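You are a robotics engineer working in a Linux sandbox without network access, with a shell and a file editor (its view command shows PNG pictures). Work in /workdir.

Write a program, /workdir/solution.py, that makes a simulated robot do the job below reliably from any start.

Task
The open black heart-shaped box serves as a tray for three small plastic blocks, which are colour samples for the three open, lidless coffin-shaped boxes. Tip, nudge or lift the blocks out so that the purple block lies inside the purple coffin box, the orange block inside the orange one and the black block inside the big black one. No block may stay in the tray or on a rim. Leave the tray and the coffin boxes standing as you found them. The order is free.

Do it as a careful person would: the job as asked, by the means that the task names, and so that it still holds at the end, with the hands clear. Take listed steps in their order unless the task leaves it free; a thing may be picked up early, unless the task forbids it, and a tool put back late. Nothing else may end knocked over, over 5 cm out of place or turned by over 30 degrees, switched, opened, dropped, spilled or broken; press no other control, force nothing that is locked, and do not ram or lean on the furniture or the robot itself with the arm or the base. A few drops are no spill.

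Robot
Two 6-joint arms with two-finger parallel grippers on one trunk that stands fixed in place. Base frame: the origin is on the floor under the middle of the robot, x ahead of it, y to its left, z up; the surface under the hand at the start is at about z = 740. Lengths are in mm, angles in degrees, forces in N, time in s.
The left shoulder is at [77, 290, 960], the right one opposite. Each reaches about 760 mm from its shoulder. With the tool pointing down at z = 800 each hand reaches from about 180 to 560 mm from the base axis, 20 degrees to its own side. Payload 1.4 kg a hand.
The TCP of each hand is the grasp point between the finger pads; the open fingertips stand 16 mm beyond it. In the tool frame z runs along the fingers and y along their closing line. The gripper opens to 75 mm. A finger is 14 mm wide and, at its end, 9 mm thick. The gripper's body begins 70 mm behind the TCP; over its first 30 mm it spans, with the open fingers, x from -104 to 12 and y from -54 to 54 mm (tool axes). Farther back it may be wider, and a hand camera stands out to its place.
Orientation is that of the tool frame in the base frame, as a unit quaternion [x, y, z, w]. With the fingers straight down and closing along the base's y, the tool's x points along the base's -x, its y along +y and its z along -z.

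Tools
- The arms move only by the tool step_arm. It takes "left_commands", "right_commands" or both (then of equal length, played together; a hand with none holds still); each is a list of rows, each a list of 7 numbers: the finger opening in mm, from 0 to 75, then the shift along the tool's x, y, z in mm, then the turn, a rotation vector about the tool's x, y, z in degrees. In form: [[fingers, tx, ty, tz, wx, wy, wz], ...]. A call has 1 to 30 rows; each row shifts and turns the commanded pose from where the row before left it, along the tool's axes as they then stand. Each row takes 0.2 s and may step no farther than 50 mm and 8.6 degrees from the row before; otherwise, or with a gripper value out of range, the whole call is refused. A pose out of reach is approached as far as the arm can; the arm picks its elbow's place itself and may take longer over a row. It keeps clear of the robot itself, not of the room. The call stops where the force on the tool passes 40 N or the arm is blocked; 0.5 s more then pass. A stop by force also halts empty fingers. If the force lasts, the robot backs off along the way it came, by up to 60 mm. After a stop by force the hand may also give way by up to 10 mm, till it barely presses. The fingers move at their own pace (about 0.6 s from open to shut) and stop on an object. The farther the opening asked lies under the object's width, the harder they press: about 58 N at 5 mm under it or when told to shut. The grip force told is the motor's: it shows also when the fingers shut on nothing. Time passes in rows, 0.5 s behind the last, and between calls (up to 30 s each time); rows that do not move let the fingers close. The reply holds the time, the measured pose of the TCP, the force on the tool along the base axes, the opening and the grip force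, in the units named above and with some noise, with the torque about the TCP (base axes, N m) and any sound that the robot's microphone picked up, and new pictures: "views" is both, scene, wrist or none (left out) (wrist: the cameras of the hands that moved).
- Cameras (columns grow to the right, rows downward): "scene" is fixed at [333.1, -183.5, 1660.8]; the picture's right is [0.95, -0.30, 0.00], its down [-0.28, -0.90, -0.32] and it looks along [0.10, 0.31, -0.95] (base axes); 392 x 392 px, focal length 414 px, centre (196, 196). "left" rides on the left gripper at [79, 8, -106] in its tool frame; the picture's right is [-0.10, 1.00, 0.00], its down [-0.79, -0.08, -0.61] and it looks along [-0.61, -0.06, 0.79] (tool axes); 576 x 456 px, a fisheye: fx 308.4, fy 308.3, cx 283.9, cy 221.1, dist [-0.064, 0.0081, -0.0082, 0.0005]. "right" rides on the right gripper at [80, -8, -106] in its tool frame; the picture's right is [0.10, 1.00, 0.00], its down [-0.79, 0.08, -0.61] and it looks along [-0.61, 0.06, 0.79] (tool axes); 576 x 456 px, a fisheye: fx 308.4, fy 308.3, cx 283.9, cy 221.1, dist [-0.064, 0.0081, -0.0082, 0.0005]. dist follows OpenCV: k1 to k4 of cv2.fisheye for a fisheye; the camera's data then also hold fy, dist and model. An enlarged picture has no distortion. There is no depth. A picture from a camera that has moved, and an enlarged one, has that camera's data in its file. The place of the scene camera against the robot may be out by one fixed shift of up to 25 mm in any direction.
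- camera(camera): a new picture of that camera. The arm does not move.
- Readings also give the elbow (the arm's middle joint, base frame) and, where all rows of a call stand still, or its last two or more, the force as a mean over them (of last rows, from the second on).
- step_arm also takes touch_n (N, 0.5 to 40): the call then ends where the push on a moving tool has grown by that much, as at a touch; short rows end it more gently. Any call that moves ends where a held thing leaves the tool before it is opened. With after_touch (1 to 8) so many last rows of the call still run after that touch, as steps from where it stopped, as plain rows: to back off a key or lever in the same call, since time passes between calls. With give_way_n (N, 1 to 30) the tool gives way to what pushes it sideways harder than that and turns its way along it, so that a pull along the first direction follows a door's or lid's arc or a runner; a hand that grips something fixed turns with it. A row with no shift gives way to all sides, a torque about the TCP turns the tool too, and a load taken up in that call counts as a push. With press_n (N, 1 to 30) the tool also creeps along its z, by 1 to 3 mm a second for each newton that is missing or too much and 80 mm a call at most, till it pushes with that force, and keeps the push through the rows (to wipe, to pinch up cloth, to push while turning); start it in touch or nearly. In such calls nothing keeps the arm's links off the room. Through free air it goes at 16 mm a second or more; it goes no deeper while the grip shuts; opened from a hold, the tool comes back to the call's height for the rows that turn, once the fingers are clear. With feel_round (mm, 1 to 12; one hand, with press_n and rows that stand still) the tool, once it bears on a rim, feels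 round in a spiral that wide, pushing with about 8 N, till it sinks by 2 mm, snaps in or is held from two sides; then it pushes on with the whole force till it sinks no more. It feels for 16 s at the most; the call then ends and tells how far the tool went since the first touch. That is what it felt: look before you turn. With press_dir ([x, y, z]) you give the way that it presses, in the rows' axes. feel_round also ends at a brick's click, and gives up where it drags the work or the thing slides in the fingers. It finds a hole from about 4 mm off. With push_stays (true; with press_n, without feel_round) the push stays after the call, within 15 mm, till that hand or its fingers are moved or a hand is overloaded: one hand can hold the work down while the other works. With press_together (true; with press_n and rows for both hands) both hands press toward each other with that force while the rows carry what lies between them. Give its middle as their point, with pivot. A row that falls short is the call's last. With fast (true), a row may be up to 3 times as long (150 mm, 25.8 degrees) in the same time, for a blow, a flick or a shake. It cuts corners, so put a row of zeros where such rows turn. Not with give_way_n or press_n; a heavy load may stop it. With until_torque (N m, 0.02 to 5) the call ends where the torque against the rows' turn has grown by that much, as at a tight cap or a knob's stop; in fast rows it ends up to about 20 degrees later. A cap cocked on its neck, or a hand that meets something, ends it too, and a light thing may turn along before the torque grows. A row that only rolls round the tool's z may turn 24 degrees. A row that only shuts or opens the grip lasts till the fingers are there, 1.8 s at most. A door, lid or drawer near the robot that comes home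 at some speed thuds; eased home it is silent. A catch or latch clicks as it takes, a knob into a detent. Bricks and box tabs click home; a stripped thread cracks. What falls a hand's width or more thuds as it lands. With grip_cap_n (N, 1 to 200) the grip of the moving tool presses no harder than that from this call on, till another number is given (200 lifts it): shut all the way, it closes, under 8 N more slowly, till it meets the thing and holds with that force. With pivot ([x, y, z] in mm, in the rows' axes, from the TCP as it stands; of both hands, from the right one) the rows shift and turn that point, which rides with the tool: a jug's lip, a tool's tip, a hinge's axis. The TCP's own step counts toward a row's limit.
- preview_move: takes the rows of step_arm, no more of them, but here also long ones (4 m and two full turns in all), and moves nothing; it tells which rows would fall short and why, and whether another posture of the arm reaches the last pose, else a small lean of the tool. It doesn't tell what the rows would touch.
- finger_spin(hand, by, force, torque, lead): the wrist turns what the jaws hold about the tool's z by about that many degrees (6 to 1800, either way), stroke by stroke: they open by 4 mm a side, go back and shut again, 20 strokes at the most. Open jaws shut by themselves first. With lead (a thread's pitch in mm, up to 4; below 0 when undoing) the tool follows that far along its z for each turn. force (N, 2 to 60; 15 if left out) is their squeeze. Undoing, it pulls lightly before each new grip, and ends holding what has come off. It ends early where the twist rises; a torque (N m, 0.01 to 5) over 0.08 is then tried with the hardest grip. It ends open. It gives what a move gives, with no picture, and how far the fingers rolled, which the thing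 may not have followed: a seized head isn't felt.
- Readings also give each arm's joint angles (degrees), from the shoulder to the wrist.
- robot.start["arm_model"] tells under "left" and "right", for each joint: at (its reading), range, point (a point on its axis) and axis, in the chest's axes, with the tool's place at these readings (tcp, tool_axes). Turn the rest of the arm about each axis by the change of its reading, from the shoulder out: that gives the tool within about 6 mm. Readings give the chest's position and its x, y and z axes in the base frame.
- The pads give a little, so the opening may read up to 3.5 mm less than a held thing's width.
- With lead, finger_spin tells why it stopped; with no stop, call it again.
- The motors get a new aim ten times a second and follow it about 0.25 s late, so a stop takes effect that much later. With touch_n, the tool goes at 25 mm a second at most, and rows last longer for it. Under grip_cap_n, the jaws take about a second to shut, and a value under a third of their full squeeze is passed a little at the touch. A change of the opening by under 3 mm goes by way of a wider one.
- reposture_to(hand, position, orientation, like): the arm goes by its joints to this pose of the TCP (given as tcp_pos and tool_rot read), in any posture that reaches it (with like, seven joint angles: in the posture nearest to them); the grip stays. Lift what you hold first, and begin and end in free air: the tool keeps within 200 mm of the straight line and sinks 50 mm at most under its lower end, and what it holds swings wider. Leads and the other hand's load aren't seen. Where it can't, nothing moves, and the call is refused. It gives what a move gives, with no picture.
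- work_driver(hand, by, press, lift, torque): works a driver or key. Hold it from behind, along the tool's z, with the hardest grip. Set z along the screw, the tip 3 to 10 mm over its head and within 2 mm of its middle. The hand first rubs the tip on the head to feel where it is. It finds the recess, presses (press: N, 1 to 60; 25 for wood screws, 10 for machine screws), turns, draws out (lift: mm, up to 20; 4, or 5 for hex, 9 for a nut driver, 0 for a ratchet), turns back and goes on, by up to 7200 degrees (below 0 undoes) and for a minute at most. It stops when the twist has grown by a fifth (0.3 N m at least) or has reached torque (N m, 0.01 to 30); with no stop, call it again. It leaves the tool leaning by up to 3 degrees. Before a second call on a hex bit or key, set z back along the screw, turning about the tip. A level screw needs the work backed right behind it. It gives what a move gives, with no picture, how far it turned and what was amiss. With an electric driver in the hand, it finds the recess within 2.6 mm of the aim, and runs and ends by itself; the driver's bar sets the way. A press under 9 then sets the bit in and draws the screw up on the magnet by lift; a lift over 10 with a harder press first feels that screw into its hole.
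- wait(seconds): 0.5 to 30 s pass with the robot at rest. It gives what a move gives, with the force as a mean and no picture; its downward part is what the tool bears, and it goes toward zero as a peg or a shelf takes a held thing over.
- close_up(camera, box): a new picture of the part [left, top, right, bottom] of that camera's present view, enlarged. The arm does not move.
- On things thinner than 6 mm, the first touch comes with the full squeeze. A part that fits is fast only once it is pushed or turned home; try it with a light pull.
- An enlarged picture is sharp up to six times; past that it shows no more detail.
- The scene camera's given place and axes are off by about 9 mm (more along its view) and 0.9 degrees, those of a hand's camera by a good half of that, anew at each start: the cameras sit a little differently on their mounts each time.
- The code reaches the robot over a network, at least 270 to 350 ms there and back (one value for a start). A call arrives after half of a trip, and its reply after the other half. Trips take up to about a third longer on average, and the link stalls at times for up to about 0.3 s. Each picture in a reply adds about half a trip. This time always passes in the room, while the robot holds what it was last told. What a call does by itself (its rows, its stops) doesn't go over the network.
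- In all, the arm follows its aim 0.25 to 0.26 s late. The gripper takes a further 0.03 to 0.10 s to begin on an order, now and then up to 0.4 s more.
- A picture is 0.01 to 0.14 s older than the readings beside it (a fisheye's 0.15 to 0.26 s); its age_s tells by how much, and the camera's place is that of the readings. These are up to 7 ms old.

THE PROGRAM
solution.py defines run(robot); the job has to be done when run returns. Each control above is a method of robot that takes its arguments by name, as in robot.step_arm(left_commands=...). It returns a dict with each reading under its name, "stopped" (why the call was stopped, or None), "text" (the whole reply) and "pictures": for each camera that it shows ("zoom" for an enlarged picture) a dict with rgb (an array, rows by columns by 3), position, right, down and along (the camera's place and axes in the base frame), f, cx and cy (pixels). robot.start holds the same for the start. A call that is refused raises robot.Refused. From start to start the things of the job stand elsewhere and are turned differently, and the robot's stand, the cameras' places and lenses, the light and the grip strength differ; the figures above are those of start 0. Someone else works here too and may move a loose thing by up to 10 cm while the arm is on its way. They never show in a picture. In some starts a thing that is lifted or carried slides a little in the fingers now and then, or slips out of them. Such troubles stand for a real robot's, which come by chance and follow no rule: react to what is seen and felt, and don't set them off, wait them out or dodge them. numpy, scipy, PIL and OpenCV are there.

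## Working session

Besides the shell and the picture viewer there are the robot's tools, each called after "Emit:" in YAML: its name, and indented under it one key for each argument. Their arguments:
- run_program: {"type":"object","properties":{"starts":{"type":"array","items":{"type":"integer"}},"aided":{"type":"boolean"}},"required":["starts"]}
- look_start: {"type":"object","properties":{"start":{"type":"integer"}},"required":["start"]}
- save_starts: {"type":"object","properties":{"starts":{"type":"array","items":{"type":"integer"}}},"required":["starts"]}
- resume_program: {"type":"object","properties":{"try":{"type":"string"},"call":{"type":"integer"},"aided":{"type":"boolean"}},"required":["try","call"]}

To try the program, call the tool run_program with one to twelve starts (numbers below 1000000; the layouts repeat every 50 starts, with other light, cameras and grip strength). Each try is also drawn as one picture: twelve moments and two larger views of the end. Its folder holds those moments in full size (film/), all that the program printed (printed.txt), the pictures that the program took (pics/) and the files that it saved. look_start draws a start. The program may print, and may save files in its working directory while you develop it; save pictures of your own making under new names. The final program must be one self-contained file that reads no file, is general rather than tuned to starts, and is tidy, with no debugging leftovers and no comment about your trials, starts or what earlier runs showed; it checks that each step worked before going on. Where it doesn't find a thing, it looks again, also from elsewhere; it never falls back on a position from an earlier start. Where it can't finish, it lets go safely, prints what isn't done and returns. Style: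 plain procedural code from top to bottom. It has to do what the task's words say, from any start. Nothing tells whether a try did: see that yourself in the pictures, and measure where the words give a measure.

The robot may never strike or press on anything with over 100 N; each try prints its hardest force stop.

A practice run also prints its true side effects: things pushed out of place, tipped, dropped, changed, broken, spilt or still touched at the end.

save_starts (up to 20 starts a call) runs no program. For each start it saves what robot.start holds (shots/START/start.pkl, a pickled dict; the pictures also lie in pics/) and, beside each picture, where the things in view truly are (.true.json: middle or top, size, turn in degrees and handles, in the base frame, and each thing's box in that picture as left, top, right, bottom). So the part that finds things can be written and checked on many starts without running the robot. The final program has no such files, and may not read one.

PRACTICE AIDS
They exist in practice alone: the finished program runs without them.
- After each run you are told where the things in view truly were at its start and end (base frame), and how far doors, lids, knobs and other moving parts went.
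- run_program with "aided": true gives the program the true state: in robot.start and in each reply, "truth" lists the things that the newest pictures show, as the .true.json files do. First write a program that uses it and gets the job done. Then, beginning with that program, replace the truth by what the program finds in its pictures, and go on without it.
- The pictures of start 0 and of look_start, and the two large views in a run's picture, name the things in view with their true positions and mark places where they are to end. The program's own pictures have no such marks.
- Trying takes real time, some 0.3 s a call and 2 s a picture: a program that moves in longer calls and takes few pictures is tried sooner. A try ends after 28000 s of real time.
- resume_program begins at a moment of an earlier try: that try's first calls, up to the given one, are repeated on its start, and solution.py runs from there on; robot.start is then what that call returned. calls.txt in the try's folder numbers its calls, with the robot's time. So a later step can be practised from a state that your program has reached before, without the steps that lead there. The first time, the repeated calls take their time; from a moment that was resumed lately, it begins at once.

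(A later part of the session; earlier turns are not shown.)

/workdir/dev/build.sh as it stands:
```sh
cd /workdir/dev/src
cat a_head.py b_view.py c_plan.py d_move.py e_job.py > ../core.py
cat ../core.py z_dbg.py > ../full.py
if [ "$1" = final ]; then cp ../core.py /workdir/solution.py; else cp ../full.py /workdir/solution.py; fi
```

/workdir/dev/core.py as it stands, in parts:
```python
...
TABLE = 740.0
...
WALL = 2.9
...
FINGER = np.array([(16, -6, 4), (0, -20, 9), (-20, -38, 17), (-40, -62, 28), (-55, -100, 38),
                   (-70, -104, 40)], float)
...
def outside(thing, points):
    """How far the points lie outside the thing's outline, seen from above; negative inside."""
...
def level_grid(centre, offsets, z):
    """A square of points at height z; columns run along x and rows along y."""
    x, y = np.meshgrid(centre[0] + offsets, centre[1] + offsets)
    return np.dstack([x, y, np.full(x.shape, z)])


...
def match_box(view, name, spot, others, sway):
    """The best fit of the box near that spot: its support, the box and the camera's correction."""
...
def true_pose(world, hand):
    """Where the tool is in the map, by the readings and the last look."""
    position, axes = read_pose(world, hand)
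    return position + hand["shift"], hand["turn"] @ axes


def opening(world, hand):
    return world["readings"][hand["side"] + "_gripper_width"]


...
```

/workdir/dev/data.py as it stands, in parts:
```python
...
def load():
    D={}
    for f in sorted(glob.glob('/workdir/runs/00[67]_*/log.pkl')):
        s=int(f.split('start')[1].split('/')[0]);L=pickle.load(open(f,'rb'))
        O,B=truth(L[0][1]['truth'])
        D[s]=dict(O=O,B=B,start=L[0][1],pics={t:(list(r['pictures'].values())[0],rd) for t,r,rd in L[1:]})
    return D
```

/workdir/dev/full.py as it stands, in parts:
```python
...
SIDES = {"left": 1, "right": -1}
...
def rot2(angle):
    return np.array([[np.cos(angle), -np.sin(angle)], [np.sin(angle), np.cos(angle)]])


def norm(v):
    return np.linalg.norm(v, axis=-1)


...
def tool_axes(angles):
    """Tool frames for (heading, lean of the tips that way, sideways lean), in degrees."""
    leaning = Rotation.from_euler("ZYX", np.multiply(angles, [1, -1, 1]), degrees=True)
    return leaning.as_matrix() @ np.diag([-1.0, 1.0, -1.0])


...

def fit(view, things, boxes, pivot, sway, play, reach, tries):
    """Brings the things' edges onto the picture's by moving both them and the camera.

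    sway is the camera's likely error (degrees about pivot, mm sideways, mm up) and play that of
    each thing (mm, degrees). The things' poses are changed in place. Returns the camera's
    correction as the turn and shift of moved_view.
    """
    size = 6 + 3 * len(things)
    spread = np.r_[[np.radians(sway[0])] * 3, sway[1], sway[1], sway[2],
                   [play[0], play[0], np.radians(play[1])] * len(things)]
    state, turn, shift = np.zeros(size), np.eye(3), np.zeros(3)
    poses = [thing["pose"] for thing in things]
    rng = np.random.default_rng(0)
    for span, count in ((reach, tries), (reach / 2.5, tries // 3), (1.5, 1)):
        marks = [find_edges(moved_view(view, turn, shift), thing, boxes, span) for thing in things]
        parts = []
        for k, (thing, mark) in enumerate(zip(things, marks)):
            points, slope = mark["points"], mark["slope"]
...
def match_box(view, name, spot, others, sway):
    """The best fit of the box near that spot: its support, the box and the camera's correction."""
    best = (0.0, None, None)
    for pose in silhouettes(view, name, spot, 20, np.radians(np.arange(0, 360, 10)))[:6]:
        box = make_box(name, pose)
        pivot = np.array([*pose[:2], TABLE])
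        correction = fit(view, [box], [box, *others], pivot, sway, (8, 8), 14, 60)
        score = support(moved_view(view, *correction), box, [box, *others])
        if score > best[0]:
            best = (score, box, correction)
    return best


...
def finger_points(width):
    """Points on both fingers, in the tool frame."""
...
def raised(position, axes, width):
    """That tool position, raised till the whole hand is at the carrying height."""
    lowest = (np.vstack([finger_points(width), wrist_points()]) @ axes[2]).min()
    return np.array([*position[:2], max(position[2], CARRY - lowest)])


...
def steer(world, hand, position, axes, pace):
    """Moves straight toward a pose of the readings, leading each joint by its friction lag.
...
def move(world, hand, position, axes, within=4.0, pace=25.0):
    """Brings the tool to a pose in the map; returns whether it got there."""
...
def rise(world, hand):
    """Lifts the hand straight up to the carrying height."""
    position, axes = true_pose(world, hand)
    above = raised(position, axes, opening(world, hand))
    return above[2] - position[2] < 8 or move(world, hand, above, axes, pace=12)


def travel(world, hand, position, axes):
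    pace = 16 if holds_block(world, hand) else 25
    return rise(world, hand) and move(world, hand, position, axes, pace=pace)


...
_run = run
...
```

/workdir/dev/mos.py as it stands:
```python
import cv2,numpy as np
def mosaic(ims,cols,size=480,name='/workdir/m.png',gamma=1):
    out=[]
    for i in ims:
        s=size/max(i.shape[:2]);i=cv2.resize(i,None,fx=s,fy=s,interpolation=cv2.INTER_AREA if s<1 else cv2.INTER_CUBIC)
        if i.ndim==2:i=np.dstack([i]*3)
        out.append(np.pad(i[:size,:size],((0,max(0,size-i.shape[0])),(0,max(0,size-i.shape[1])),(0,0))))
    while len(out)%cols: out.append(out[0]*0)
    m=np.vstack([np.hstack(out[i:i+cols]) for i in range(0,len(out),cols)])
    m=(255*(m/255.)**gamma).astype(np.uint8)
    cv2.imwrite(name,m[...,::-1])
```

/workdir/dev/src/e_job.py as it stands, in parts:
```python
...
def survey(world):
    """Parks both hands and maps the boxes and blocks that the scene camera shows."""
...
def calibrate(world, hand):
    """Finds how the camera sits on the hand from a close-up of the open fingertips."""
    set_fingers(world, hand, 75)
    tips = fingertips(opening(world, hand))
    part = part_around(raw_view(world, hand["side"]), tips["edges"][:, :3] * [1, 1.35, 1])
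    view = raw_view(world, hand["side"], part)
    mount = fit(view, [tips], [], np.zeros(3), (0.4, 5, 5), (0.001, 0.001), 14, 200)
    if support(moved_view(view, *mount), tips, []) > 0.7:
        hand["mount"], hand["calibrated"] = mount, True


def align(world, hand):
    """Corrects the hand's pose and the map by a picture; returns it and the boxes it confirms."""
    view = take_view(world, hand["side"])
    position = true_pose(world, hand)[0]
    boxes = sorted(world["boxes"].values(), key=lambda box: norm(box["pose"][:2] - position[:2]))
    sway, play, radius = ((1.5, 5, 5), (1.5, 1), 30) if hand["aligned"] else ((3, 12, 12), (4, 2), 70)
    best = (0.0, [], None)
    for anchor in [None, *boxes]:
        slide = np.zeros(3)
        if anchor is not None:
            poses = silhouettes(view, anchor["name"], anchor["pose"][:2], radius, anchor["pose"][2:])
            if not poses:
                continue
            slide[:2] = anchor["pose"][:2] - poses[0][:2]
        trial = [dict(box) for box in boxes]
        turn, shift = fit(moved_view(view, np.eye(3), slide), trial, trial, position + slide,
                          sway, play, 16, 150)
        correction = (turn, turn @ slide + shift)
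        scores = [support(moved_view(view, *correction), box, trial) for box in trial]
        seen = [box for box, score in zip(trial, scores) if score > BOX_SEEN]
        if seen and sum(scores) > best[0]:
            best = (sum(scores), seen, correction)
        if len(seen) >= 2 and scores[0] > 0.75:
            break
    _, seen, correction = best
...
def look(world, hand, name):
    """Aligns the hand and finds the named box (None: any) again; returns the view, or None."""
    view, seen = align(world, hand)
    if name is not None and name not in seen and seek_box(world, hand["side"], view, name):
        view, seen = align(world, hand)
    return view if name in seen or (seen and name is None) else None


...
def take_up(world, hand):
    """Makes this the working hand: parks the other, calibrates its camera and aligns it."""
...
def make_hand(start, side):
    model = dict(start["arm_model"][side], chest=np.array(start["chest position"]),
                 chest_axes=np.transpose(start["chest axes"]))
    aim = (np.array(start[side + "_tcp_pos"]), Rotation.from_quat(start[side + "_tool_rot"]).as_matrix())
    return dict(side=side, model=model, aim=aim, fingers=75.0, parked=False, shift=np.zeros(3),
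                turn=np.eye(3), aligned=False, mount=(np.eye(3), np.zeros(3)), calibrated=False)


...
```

View /workdir/runs/009_start0/film.png

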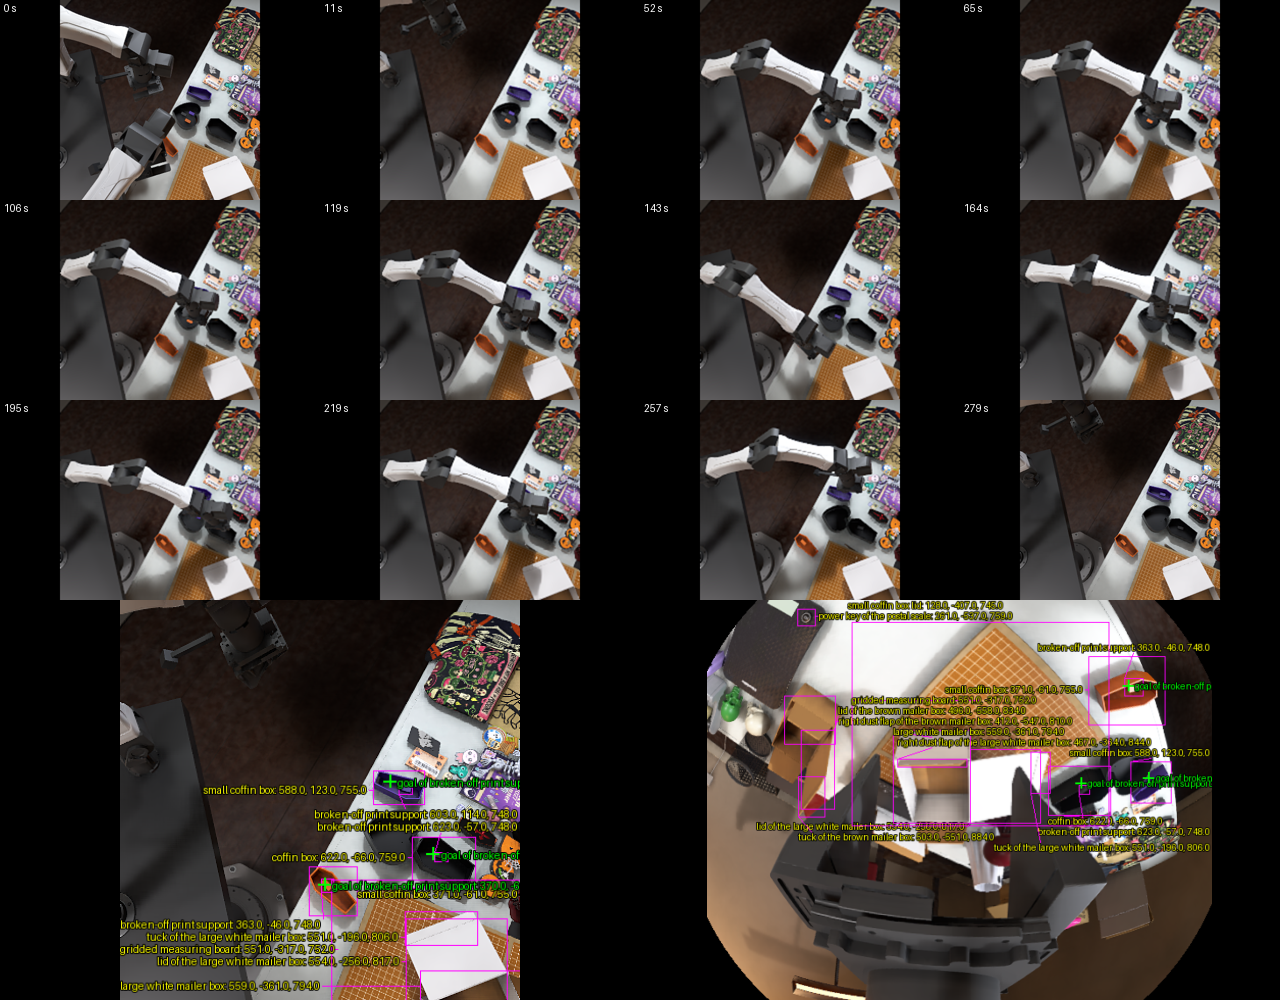

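```bash
cd /workdir/dev; cat > pv.py <<'E'
import sys,pickle,glob,numpy as np
from mos import *
run=glob.glob('/workdir/runs/%s*'%sys.argv[1])[0];st,L=pickle.load(open(run+'/log.pkl','rb'))
crop=eval(sys.argv[3]) if len(sys.argv)>3 else None
ims=[]
for n in eval(sys.argv[2]):
    k,a,o=L[n-1];im=list(o['pictures'].values())[0]['rgb']
    if crop and k=='camera' and a['camera']!='scene': im=im[crop[1]:crop[3],crop[0]:crop[2]]
    ims.append(im)
mosaic(ims,min(len(ims),4 if len(ims)>6 or len(ims)==4 else 3),440 if len(ims)>6 or len(ims)==4 else 520,gamma=.65)
E
python pv.py 009 "[24,44,50,72,105,110]" "(190,60,400,270)"; python - <<'E'
import pickle,numpy as np
st,L=pickle.load(open('/workdir/runs/009_start0/log.pkl','rb'))
for n in list(range(18,24))+list(range(38,50)):
    k,a,o=L[n-1]
    if k=='step_arm':print(n,o['left_tcp_pos'],o['left_force'],o['left_ft_torque'],o['left_gripper_width'],o['left_joint angles'])
E
```

```text
18 [522.1, 37.0, 822.6] [-2.3, 1.7, 1.7] [0.0, -0.03, 0.03] 28.7 [32.4, 54.4, 0.0, 61.7, 41.9, 94.7, -15.7]
19 [525.4, 35.5, 773.6] [-6.0, 4.5, 5.4] [-0.03, -0.08, 0.03] 28.7 [32.4, 58.0, 0.0, 66.8, 32.0, 94.8, -15.7]
20 [526.4, 34.3, 773.1] [-3.8, 2.1, 7.2] [-0.02, -0.12, -0.06] 28.7 [32.4, 58.1, 0.0, 66.7, 31.6, 94.7, -15.7]
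21 [526.9, 34.1, 772.7] [-5.4, 3.6, 7.1] [-0.09, -0.19, -0.07] 28.8 [32.4, 58.6, 0.0, 65.9, 32.3, 94.9, -15.4]
22 [529.5, 33.1, 771.6] [2.2, -2.0, 7.8] [-0.04, -0.15, -0.04] 28.7 [32.4, 58.6, 0.0, 66.3, 31.1, 94.9, -15.5]
23 [529.9, 32.3, 771.7] [1.2, -0.9, 6.8] [-0.05, -0.16, 0.01] 28.7 [32.5, 58.6, 0.0, 66.4, 30.7, 95.1, -15.5]
38 [501.9, 4.8, 819.8] [-10.1, 6.8, 0.2] [-0.02, -0.09, -0.02] 20.2 [34.1, 56.6, 0.0, 57.4, 45.9, 87.4, -13.9]
39 [505.7, 0.5, 775.0] [-5.2, 3.9, 5.4] [-0.02, 0.0, -0.01] 20.2 [34.2, 59.4, 0.0, 62.9, 35.7, 87.3, -13.8]
40 [510.5, -1.0, 774.1] [-4.9, 3.7, 6.4] [-0.22, -0.04, -0.07] 20.2 [34.0, 60.6, 0.0, 60.9, 36.3, 87.1, -13.9]
41 [511.0, -3.9, 772.3] [4.4, -2.9, 8.7] [-0.29, -0.02, -0.06] 20.2 [34.0, 60.5, 0.0, 61.7, 34.8, 86.6, -13.9]
42 [510.4, -2.0, 772.3] [-1.2, 1.7, 9.9] [-0.41, -0.07, -0.07] 20.3 [34.0, 60.5, 0.0, 61.5, 35.5, 86.7, -13.9]
43 [510.0, -2.5, 772.4] [2.5, -1.3, 8.6] [-0.32, 0.06, -0.03] 20.3 [34.0, 60.4, 0.0, 61.7, 35.3, 86.8, -13.9]
45 [514.7, -7.9, 773.5] [-7.9, 6.0, 7.4] [-0.34, -0.05, -0.12] 20.3 [34.2, 64.0, 0.0, 54.0, 40.7, 86.9, -13.4]
46 [517.6, -12.7, 772.5] [0.1, 0.2, 8.6] [-0.25, 0.07, -0.02] 20.3 [34.3, 64.2, 0.0, 54.2, 39.1, 86.4, -13.4]
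47 [520.1, -15.3, 771.5] [2.3, -2.4, 9.1] [-0.32, 0.07, -0.01] 20.3 [34.4, 64.2, 0.0, 54.7, 37.7, 86.3, -13.6]
48 [516.0, -7.5, 761.3] [-3.2, 2.0, 6.2] [-0.02, 0.08, -0.05] 20.3 [34.3, 65.1, 0.0, 54.8, 38.6, 87.2, -14.3]
49 [513.1, -4.3, 762.5] [-0.6, 0.1, 0.5] [-0.16, -0.01, -0.03] 20.3 [34.2, 64.6, 0.0, 55.4, 39.2, 87.6, -13.6]
```

View /workdir/m.png

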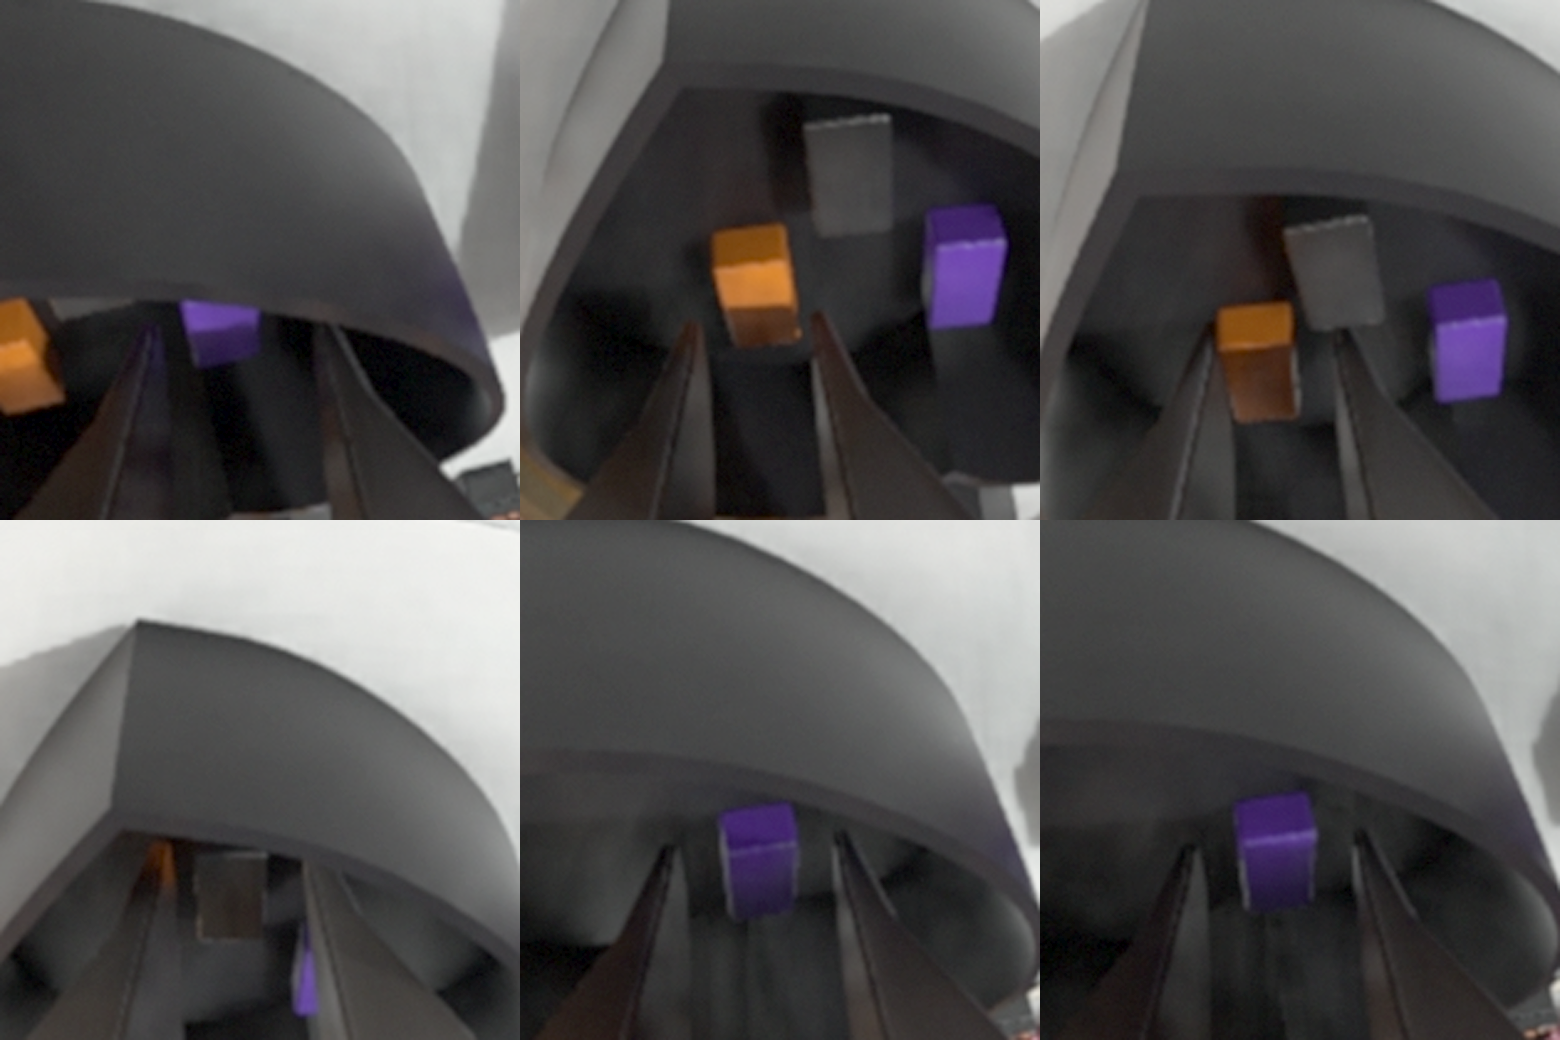

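```bash
cd /workdir/dev; cat > rp.py <<'E'
import sys,pickle,glob,importlib.util,numpy as np
def load_run(tag,own=True):
    run=glob.glob('/workdir/runs/%s*'%tag)[0];st,L=pickle.load(open(run+'/log.pkl','rb'))
    spec=importlib.util.spec_from_file_location('m',run+'/solution.py' if own else '/workdir/dev/full.py');m=importlib.util.module_from_spec(spec);spec.loader.exec_module(m)
    return m,st,L
class Done(Exception): pass
class Replay:
    Refused=KeyError
    def __init__(s,st,L,upto=1e9): s.start,s.L,s.n,s.upto=st,L,0,upto
    def __getattr__(s,k):
        def f(**a):
            if s.n>=min(len(s.L),s.upto) or s.L[s.n][0]!=k: raise Done('at call %d: %s'%(s.n+1,k))
            s.n+=1;return s.L[s.n-1][2]
        return f
def states(tag,upto=1e9):
    """map and hand after each align"""
    import copy
    m,st,L=load_run(tag);r=Replay(st,L,upto);out={};f=m.align
    def g(w,h):
        o=f(w,h);out[r.n]=dict(boxes=copy.deepcopy(w['boxes']),blocks=copy.deepcopy(w['blocks']),hand=copy.deepcopy(h),pose=m.true_pose(w,h),width=m.opening(w,h),view={k:v for k,v in o[0].items() if k not in('maps',)},seen=o[1]);return o
    m.align=g
    try: m._run(r)
    except Done as e: print(e)
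    return m,out
E
cat > t8.py <<'E'
from rp import *
m,S=states('009');pickle.dump(S,open('s009.pkl','wb'))
E
OMP_NUM_THREADS=1 python t8.py; cat > t9.py <<'E'
from core import *
import pickle,matplotlib
S=pickle.load(open('s009.pkl','rb'))
matplotlib.use('Agg');import matplotlib.pyplot as plt
fig,ax=plt.subplots(2,4,figsize=(18,9));ax=ax.ravel()
for a,(n,name) in zip(ax,[(24,'tray'),(44,'tray'),(50,'tray'),(53,'tray'),(72,'tray'),(105,'tray'),(110,'tray'),(84,'black')]):
    s=S[n];P,R=s['pose'];b=s['boxes'][name]
    if name not in s['seen']:
        sc,b,c=match_box(dict(s['view'],maps={}),name,b['pose'][:2],[],(.1,.1,.1));print(sc)
    g=level_grid(b['pose'],np.arange(-70,70,.4),TABLE+b['height']).reshape(-1,3);o=outside(b,g);g=g[(o<0)&(o>-WALL)]
    T=(g-P)@R;c=a.scatter(T[:,0],T[:,1],c=T[:,2],s=2,cmap='jet',vmin=-45,vmax=10)
    for z in(0,-10,-20,-30):
        back,th=(np.interp(-z,-FINGER[:,0],FINGER[:,k]) for k in(1,2))
        for sg in(-1,1):a.plot([7,back,back,7,7],sg*(s['width']/2+np.array([0,0,th,th,0])),color=plt.cm.jet((z+45)/55))
    a.set_title('%d w%.0f'%(n,s['width']));a.set_xlim(-70,40);a.set_ylim(-55,55);a.set_aspect('equal');a.grid()
fig.colorbar(c);plt.tight_layout();plt.savefig('/workdir/m.png',dpi=90)
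E
python t9.py
```

```text
The purple block is seen in its coffin box.
The orange block is seen in its coffin box.
The black block is seen in its coffin box.Traceback (most recent call last):
  File "/workdir/dev/t9.py", line 2, in <module>
    import pickle,matplotlib
ModuleNotFoundError: No module named 'matplotlib'
```

View /workdir/m.png

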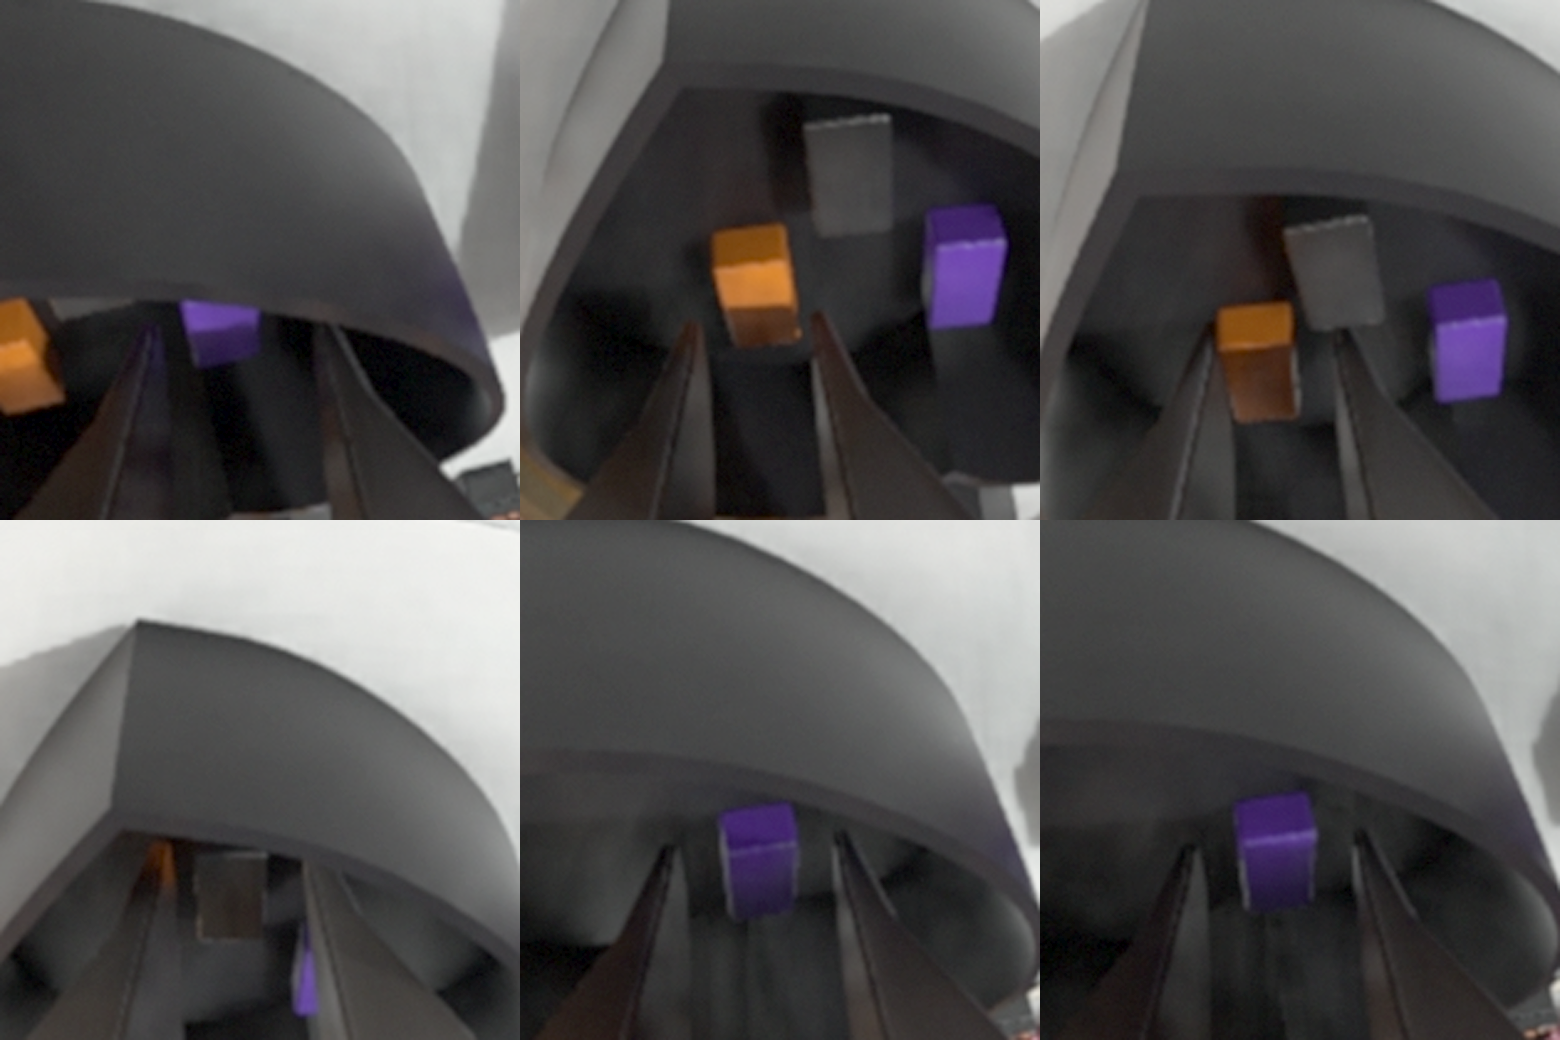

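```bash
cd /workdir/dev; cat > t9.py <<'E'
from core import *
from mos import *
import pickle,sys
S=pickle.load(open(sys.argv[1],'rb'));ims=[]
def col(z): return tuple(int(c) for c in cv2.applyColorMap(np.uint8([[np.clip((z+40)/50,0,1)*255]]),cv2.COLORMAP_JET)[0,0][::-1])
def px(x,y): return (int((x+70)*3.6),int((55-y)*3.6))
for n,name in eval(sys.argv[2]):
    s=S[n];P,R=s['pose'];b=s['boxes'][name];im=np.full((396,396,3),255,np.uint8)
    for k in range(-70,60,10): cv2.line(im,px(k,-55),px(k,55),(225,)*3 if k else (150,)*3);cv2.line(im,px(-70,k),px(40,k),(225,)*3 if k else (150,)*3)
    if name not in s['seen']:
        sc,b,c=match_box(dict(s['view'],maps={}),name,b['pose'][:2],[],(.1,.1,.1));print(sc)
    g=level_grid(b['pose'],np.arange(-70,70,.5),TABLE+b['height']).reshape(-1,3);o=outside(b,g);g=g[(o<0)&(o>-WALL)]
    T=(g-P)@R
    for t in T: cv2.circle(im,px(*t[:2]),1,col(t[2]),-1)
    for z in(0,-10,-20,-30):
        back,th=(np.interp(-z,-FINGER[:,0],FINGER[:,k]) for k in(1,2))
        for sg in(-1,1):cv2.rectangle(im,px(7,sg*s['width']/2),px(back,sg*(s['width']/2+th)),col(z),2)
    cv2.putText(im,'%d w%.0f'%(n,s['width']),(5,20),0,.6,(0,0,0));ims.append(im)
mosaic(ims,4,396)
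E
python t9.py s009.pkl "[(24,'tray'),(44,'tray'),(50,'tray'),(53,'tray'),(72,'tray'),(105,'tray'),(110,'tray'),(84,'black')]"
```

```text
0.3771895990436564
```

View /workdir/m.png

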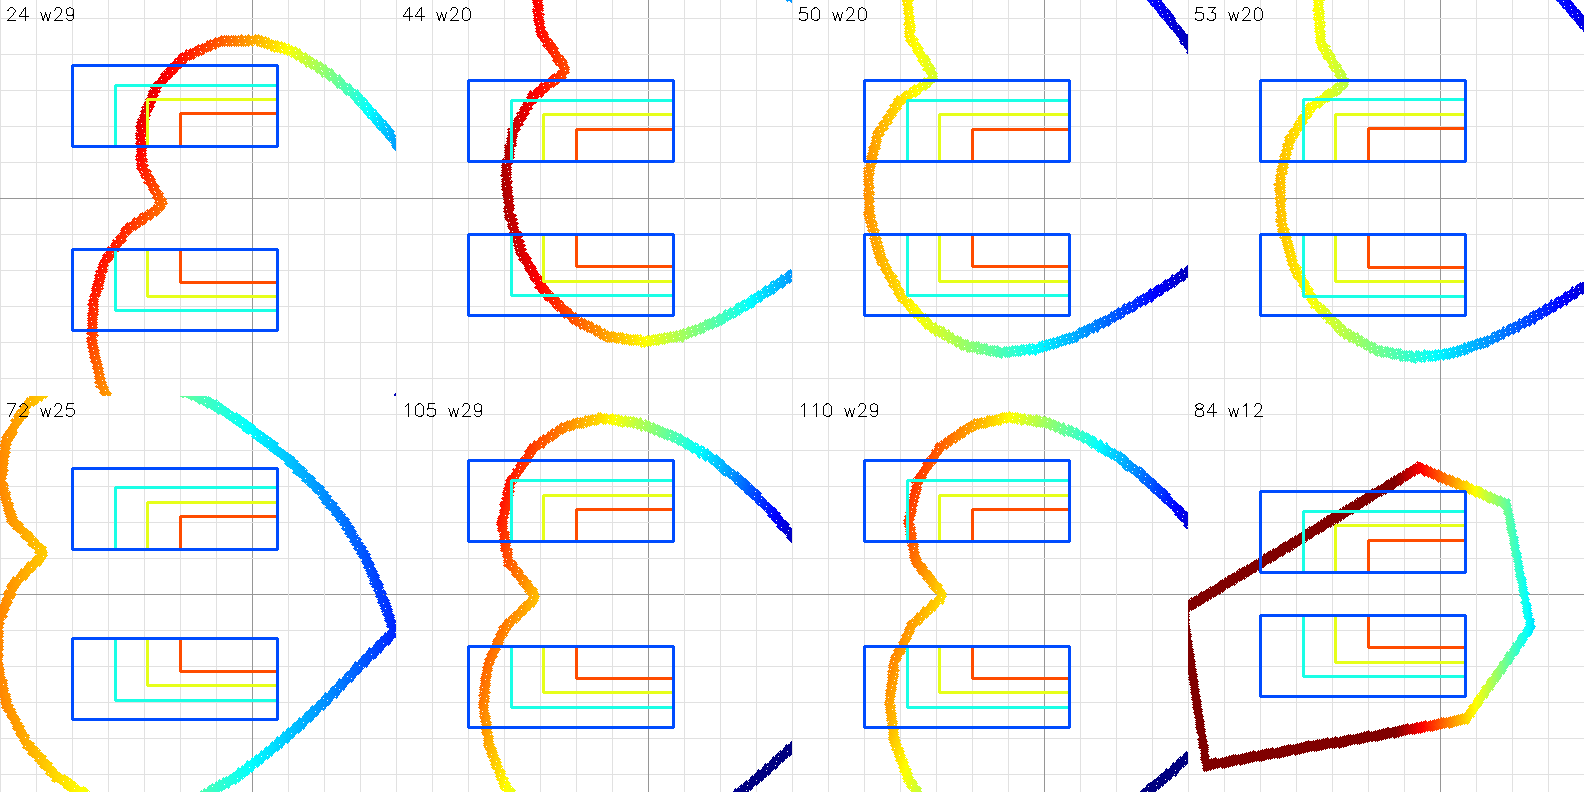

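```bash
cd /workdir/dev; python - <<'E'
s=open('src/b_view.py').read()
s=s.replace("""    sway is the camera's likely error (degrees about pivot, mm sideways, mm up) and play that of
    each thing (mm, degrees). The""","""    sway is the camera's likely error (degrees about pivot, mm sideways, mm up) and plays hold
    each thing's (mm, degrees). The""")
s=s.replace("def fit(view, things, boxes, pivot, sway, play, reach, tries):","def fit(view, things, boxes, pivot, sway, plays, reach, tries):")
s=s.replace("[play[0], play[0], np.radians(play[1])] * len(things)]","np.ravel([(mm, mm, np.radians(degrees)) for mm, degrees in plays])]")
s=s.replace("sway, (8, 8), 14, 60)","sway, [(8, 8)], 14, 60)")
open('src/b_view.py','w').write(s)
s=open('src/e_job.py').read()
s=s.replace("(0.001, 0.001), 14, 200)","[(0.001, 0.001)], 14, 200)")
s=s.replace("""    best = (0.0, [], None)
    for anchor""","""    plays = [(6, 3)] + [play] * (len(boxes) - 1)
    best = (0.0, [], None)
    for anchor""")
s=s.replace("sway, play, 16, 150)","sway, plays, 16, 150)")
s=s.replace("""    boxes = sorted(world["boxes"].values(), key=lambda box: norm(box["pose"][:2] - position[:2]))
""","""    boxes = sorted(world["boxes"].values(), key=lambda box: outside(box, position))
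    if not boxes:
        return view, []
""")
open('src/e_job.py','w').write(s)
E
sh build.sh; cat > e4.py <<'E'

def probe(robot):
    world = dict(robot=robot, readings=dict(robot.start), boxes={}, blocks={}, placed=set(), scene_lift=0.0,
                 hands={side: make_hand(robot.start, side) for side in SIDES})
    survey(world);hand=world['hands']['left'];take_up(world,hand);out=[]
    yaw=np.degrees(world['boxes']['tray']['pose'][2])+90
    def at(z,R,w):
        t=world['boxes']['tray'];pts=finger_points(w)@R.T;return np.array([*t['pose'][:2],z-pts[:,2].min()]),pts
    for pitch,z,w,dirs in[(15,772,20,(0,180,45,-135,-45,135,90,-90)),(15,764,20,(0,180,45,-135,-45,135,90,-90)),(15,756,10,(0,180,45,-135,-45,135,90,-90)),(35,756,10,(0,180,45,-135,-45,135,90,-90))]:
        R=tool_axes([yaw,pitch,0]);hand['fingers']=float(w);p,pts=at(z,R,w)
        travel(world,hand,raised(p,R,w),R);look(world,hand,'tray')
        for d in dirs:
            p,pts=at(z,R,w);move(world,hand,p,R,within=3,pace=12);t=world['boxes']['tray'];e=np.r_[rot2(np.radians(yaw+d))[:,0],0]
            for s in np.arange(0,60,.5):
                X=p+e*s+pts
                if (-outside(t,X[X[:,2]<782])-WALL).min()<-1:break
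            before=t['pose'].copy()
            steer(world,hand,p+e*s-hand['shift'],hand['turn'].T@R,6)
            ok=look(world,hand,'tray') is not None
            out.append(dict(ok=ok,pose=true_pose(world,hand),w=opening(world,hand),box=dict(world['boxes']['tray']),before=before,tag=(pitch,z,d),F=world['readings']['left_force']))
        p,pts=at(z,R,w);move(world,hand,p,R);rise(world,hand)
    _pk.dump(out,open('probe.pkl','wb'))
_run=probe
E
cat full.py e4.py > ../solution.py
```

```text
(no output)
```

Emit:
run_program:
  starts: [0]

```text
start 0: the program ran to its end; ended at 241 s after 142 calls; force stops 0; side effects: none; picture: runs/010_start0/film.png
truly, at the start (base frame, mm): broken-off print support middle [488.0, 49.0, 748.0], turned -45.0 degrees; coffin box middle [620.0, -65.0, 759.0], turned 49.0 degrees; broken-off print support middle [523.0, 42.0, 748.0], turned -45.0 degrees; small coffin box middle [588.0, 123.0, 755.0], turned -135.0 degrees; broken-off print support middle [495.0, 14.0, 748.0], turned -45.0 degrees; small coffin box middle [371.0, -61.0, 755.0], turned 31.0 degrees; heart box middle [496.0, 43.0, 761.0], turned -135.0 degrees; tuck of the large white mailer box middle [551.0, -196.0, 806.0], turned to 86.0 degrees (shut 0.0, open 90.0); right dust flap of the large white mailer box middle [467.0, -364.0, 844.0], turned to 125.0 degrees (shut 0.0, open 200.0); lid of the large white mailer box middle [554.0, -256.0, 817.0], turned to 192.4 degrees (shut 0.0, open 205.0); steel rod middle [563.0, -142.0, 744.0], turned -135.0 degrees; small coffin box lid middle [128.0, -407.0, 745.0], turned -135.0 degrees; sticky note pack middle [676.0, 167.0, 744.0], turned -135.0 degrees
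truly, at the end (base frame, mm): broken-off print support middle [469.0, 17.0, 748.0], turned -47.0 degrees; coffin box middle [620.0, -65.0, 759.0], turned 49.0 degrees; broken-off print support middle [493.0, 4.0, 748.0], turned -47.0 degrees; small coffin box middle [588.0, 123.0, 755.0], turned -135.0 degrees; broken-off print support middle [494.0, -18.0, 748.0], turned -24.0 degrees; small coffin box middle [371.0, -61.0, 755.0], turned 31.0 degrees; heart box middle [508.0, 3.0, 761.0], turned -128.0 degrees; steel rod middle [563.0, -142.0, 744.0], turned -135.0 degrees; tuck of the large white mailer box middle [551.0, -196.0, 806.0], turned to 86.0 degrees (shut 0.0, open 90.0); skull jar badge middle [710.0, 36.0, 742.0], turned -135.0 degrees; pill case lid middle [719.0, -32.0, 759.0], turned to -0.0 degrees (shut 0.0, open 115.0); hinged pill case middle [717.0, -31.0, 748.0], turned -135.0 degrees; right dust flap of the large white mailer box middle [467.0, -364.0, 844.0], turned to 125.0 degrees (shut 0.0, open 200.0); postage stamp badge middle [725.0, 20.0, 741.0], turned -135.0 degrees; skull charm middle [711.0, 116.0, 743.0], turned -135.0 degrees; sticky note pack middle [676.0, 167.0, 744.0], turned -135.0 degrees
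truly, parts that move: tuck of the large white mailer box turns from 0 (shut) to 90 (open) degrees: 86 at the start, 86 to 86 on the way, 86 at the end; right dust flap of the large white mailer box turns from 0 (shut) to 200 (open) degrees: 125 at the start, 125 to 125 on the way, 125 at the end; lid of the large white mailer box turns from 0 (shut) to 205 (open) degrees: 192.4 at the start, 192.4 to 192.4 on the way, 192.4 at the end; right dust flap of the brown mailer box turns from 0 (shut) to 200 (open) degrees: 96 at the start, 96 to 96 on the way, 96 at the end; tuck of the brown mailer box turns from 0 (shut) to 90 (open) degrees: 78 at the start, 78 to 78 on the way, 78 at the end; power key of the postal scale slides from 0 (shut) to 2 (open) mm: -0 at the start, -0 to -0 on the way, -0 at the end; lid of the brown mailer box turns from 0 (shut) to 205 (open) degrees: 104 at the start, 104 to 104 on the way, 104 at the end; pill case lid turns from 0 (shut) to 115 (open) degrees: -0 at the start, -0 to -0 on the way, -0 at the end
fails: []
```

```bash
cd /workdir/dev; cat > t10.py <<'E'
from core import *
import pickle
np.set_printoptions(precision=1,suppress=True,linewidth=200)
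O=pickle.load(open('/workdir/runs/010_start0/probe.pkl','rb'))
for o in O:
    P,R=o['pose'];b=o['box']
    g=level_grid(b['pose'],np.arange(-70,70,.4),TABLE+b['height']).reshape(-1,3);s=outside(b,g);g=g[(s<-WALL+.4)&(s>-WALL)]
    T=(g-P)@R;x,dy,z=T[:,0],np.abs(T[:,1])-o['w']/2,T[:,2];h=16-z
    def dist(back,th):
        a=np.maximum(back-x,x-7);c=np.maximum(dy-th,-dy);d=np.where((a>0)&(c>0),np.hypot(a,c),np.maximum(a,c));return np.where(h<0,99,d)
    vis=dist(np.interp(-z,-FINGER[:,0],FINGER[:,1]),np.interp(-z,-FINGER[:,0],FINGER[:,2]));hull=dist(-10-1.32*h,9+.42*h);k=hull.argmin();j=vis.argmin()
    o['T']=np.c_[x,dy,z]
    print(o['tag'],o['ok'],'moved %.1f'%norm(b['pose'][:2]-o['before'][:2]),'tip %.0f'%((finger_points(o['w'])@R[2]).min()+P[2]),'vis %.1f'%vis[j],o['T'][j],'hull %.1f'%hull[k],o['T'][k])
pickle.dump(O,open('probe.pkl','wb'))
E
python t10.py
```

```text
(15, 772, 0) True moved 0.2 tip 773 vis -0.7 [-9.4  1.4 11.3] hull -3.9 [-11.3   3.9  11.8]
(15, 772, 180) True moved 3.1 tip 772 vis 3.5 [10.1  9.   5.2] hull 0.5 [ 7.4 13.6  5.9]
(15, 772, 45) True moved 0.8 tip 772 vis -2.3 [-9.   3.6 10. ] hull -5.7 [-9.   5.8 10. ]
(15, 772, -135) True moved 1.0 tip 774 vis 2.1 [8.7 8.1 6.7] hull -1.6 [ 5.4 11.   7.6]
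(15, 772, -45) True moved 2.3 tip 772 vis 0.9 [-11.4   5.8  10.9] hull -5.3 [-11.4   5.8  10.9]
(15, 772, 135) True moved 1.9 tip 772 vis 3.5 [9.8 9.5 5.3] hull -0.2 [ 6.8 12.7  6.1]
(15, 772, 90) True moved 2.8 tip 774 vis 2.2 [7.9 8.7 7.4] hull -1.8 [ 5.2 10.4  8.1]
(15, 772, -90) True moved 3.5 tip 769 vis 3.1 [ 8.3 11.1  2.3] hull -1.4 [ 5.6 12.8  3. ]
(15, 764, 0) True moved 0.3 tip 766 vis -0.3 [-14.8   0.4   5.6] hull -4.4 [-18.    4.4   6.5]
(15, 764, 180) True moved 1.4 tip 764 vis 1.8 [ 8.4 11.3 -3.2] hull -1.3 [ 5.7 15.3 -2.5]
(15, 764, 45) True moved 1.7 tip 765 vis -0.2 [-15.7   0.4   4.6] hull -3.5 [-19.9   3.5   5.7]
(15, 764, -135) True moved 2.1 tip 763 vis 1.4 [ 7.9 11.7 -4.1] hull -2.6 [ 4.4 14.3 -3.2]
(15, 764, -45) True moved 3.0 tip 765 vis 4.7 [-18.7  10.9   5.1] hull -3.9 [-20.    9.    5.4]
(15, 764, 135) True moved 1.0 tip 765 vis 1.6 [ 8.2 10.8 -2. ] hull -2.2 [ 4.7 14.  -1.1]
(15, 764, 90) True moved 1.6 tip 765 vis 1.4 [ 7.9 11.  -2.1] hull -2.9 [ 4.1 13.3 -1.1]
(15, 764, -90) True moved 1.7 tip 762 vis 0.7 [ 7.4 11.5 -4.7] hull -3.7 [ 3.3 13.5 -3.7]
(15, 756, 0) True moved 11.0 tip 756 vis 11.7 [-32.    8.4  -0.4] hull 0.4 [-32.    8.4  -0.4]
(15, 756, 180) True moved 1.0 tip 757 vis 3.4 [  9.6  15.4 -10.7] hull 0.1 [ 7.  19.9 -9.9]
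(15, 756, 45) True moved 15.5 tip 756 vis 7.8 [-28.4  -2.4  -1.1] hull -0.4 [-31.1   0.4  -0.3]
(15, 756, -135) True moved 5.3 tip 754 vis 4.1 [  9.6  17.7 -13.9] hull -1.0 [  6.   20.2 -13. ]
(15, 756, -45) True moved 10.4 tip 757 vis 13.5 [-29.7  18.    0.3] hull 1.0 [-30.8  16.3   0.6]
(15, 756, 135) True moved 2.4 tip 755 vis 3.0 [  9.2  16.1 -12.5] hull -0.8 [  6.2  19.8 -11.7]
(15, 756, 90) True moved 0.5 tip 758 vis -0.1 [ 6.7 12.3 -8.4] hull -4.2 [ 2.4 14.6 -7.2]
(15, 756, -90) True moved 22.7 tip 754 vis 19.8 [ 17.9  31.7 -15.4] hull 9.9 [-40.2  19.7  -0. ]
(35, 756, 0) True moved 8.4 tip 758 vis 5.3 [-20.3   6.8   5.7] hull -3.3 [-20.3   6.8   5.7]
(35, 756, 180) True moved 0.4 tip 757 vis 2.0 [  9.   15.7 -16.4] hull -0.8 [  6.2  20.8 -14.5]
(35, 756, 45) True moved 7.4 tip 758 vis 1.5 [-17.6  -0.2   4.4] hull -2.6 [-20.    2.6   6. ]
(35, 756, -135) True moved 4.0 tip 755 vis 2.8 [  8.8  18.4 -18.3] hull -1.2 [  5.8  21.  -16.2]
(35, 756, -45) True moved 2.5 tip 758 vis 6.2 [-19.7  11.8   5.3] hull -2.9 [-20.4  10.4   5.8]
(35, 756, 135) True moved 1.3 tip 757 vis 2.3 [  9.   16.7 -16.1] hull -0.6 [  6.4  21.  -14.4]
(35, 756, 90) True moved 2.1 tip 759 vis 3.0 [  9.3  16.6 -14.3] hull -1.0 [  5.9  19.7 -11.8]
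(35, 756, -90) True moved 2.2 tip 755 vis 2.6 [  8.4  18.3 -17.7] hull -1.7 [  5.1  20.5 -15.5]
```

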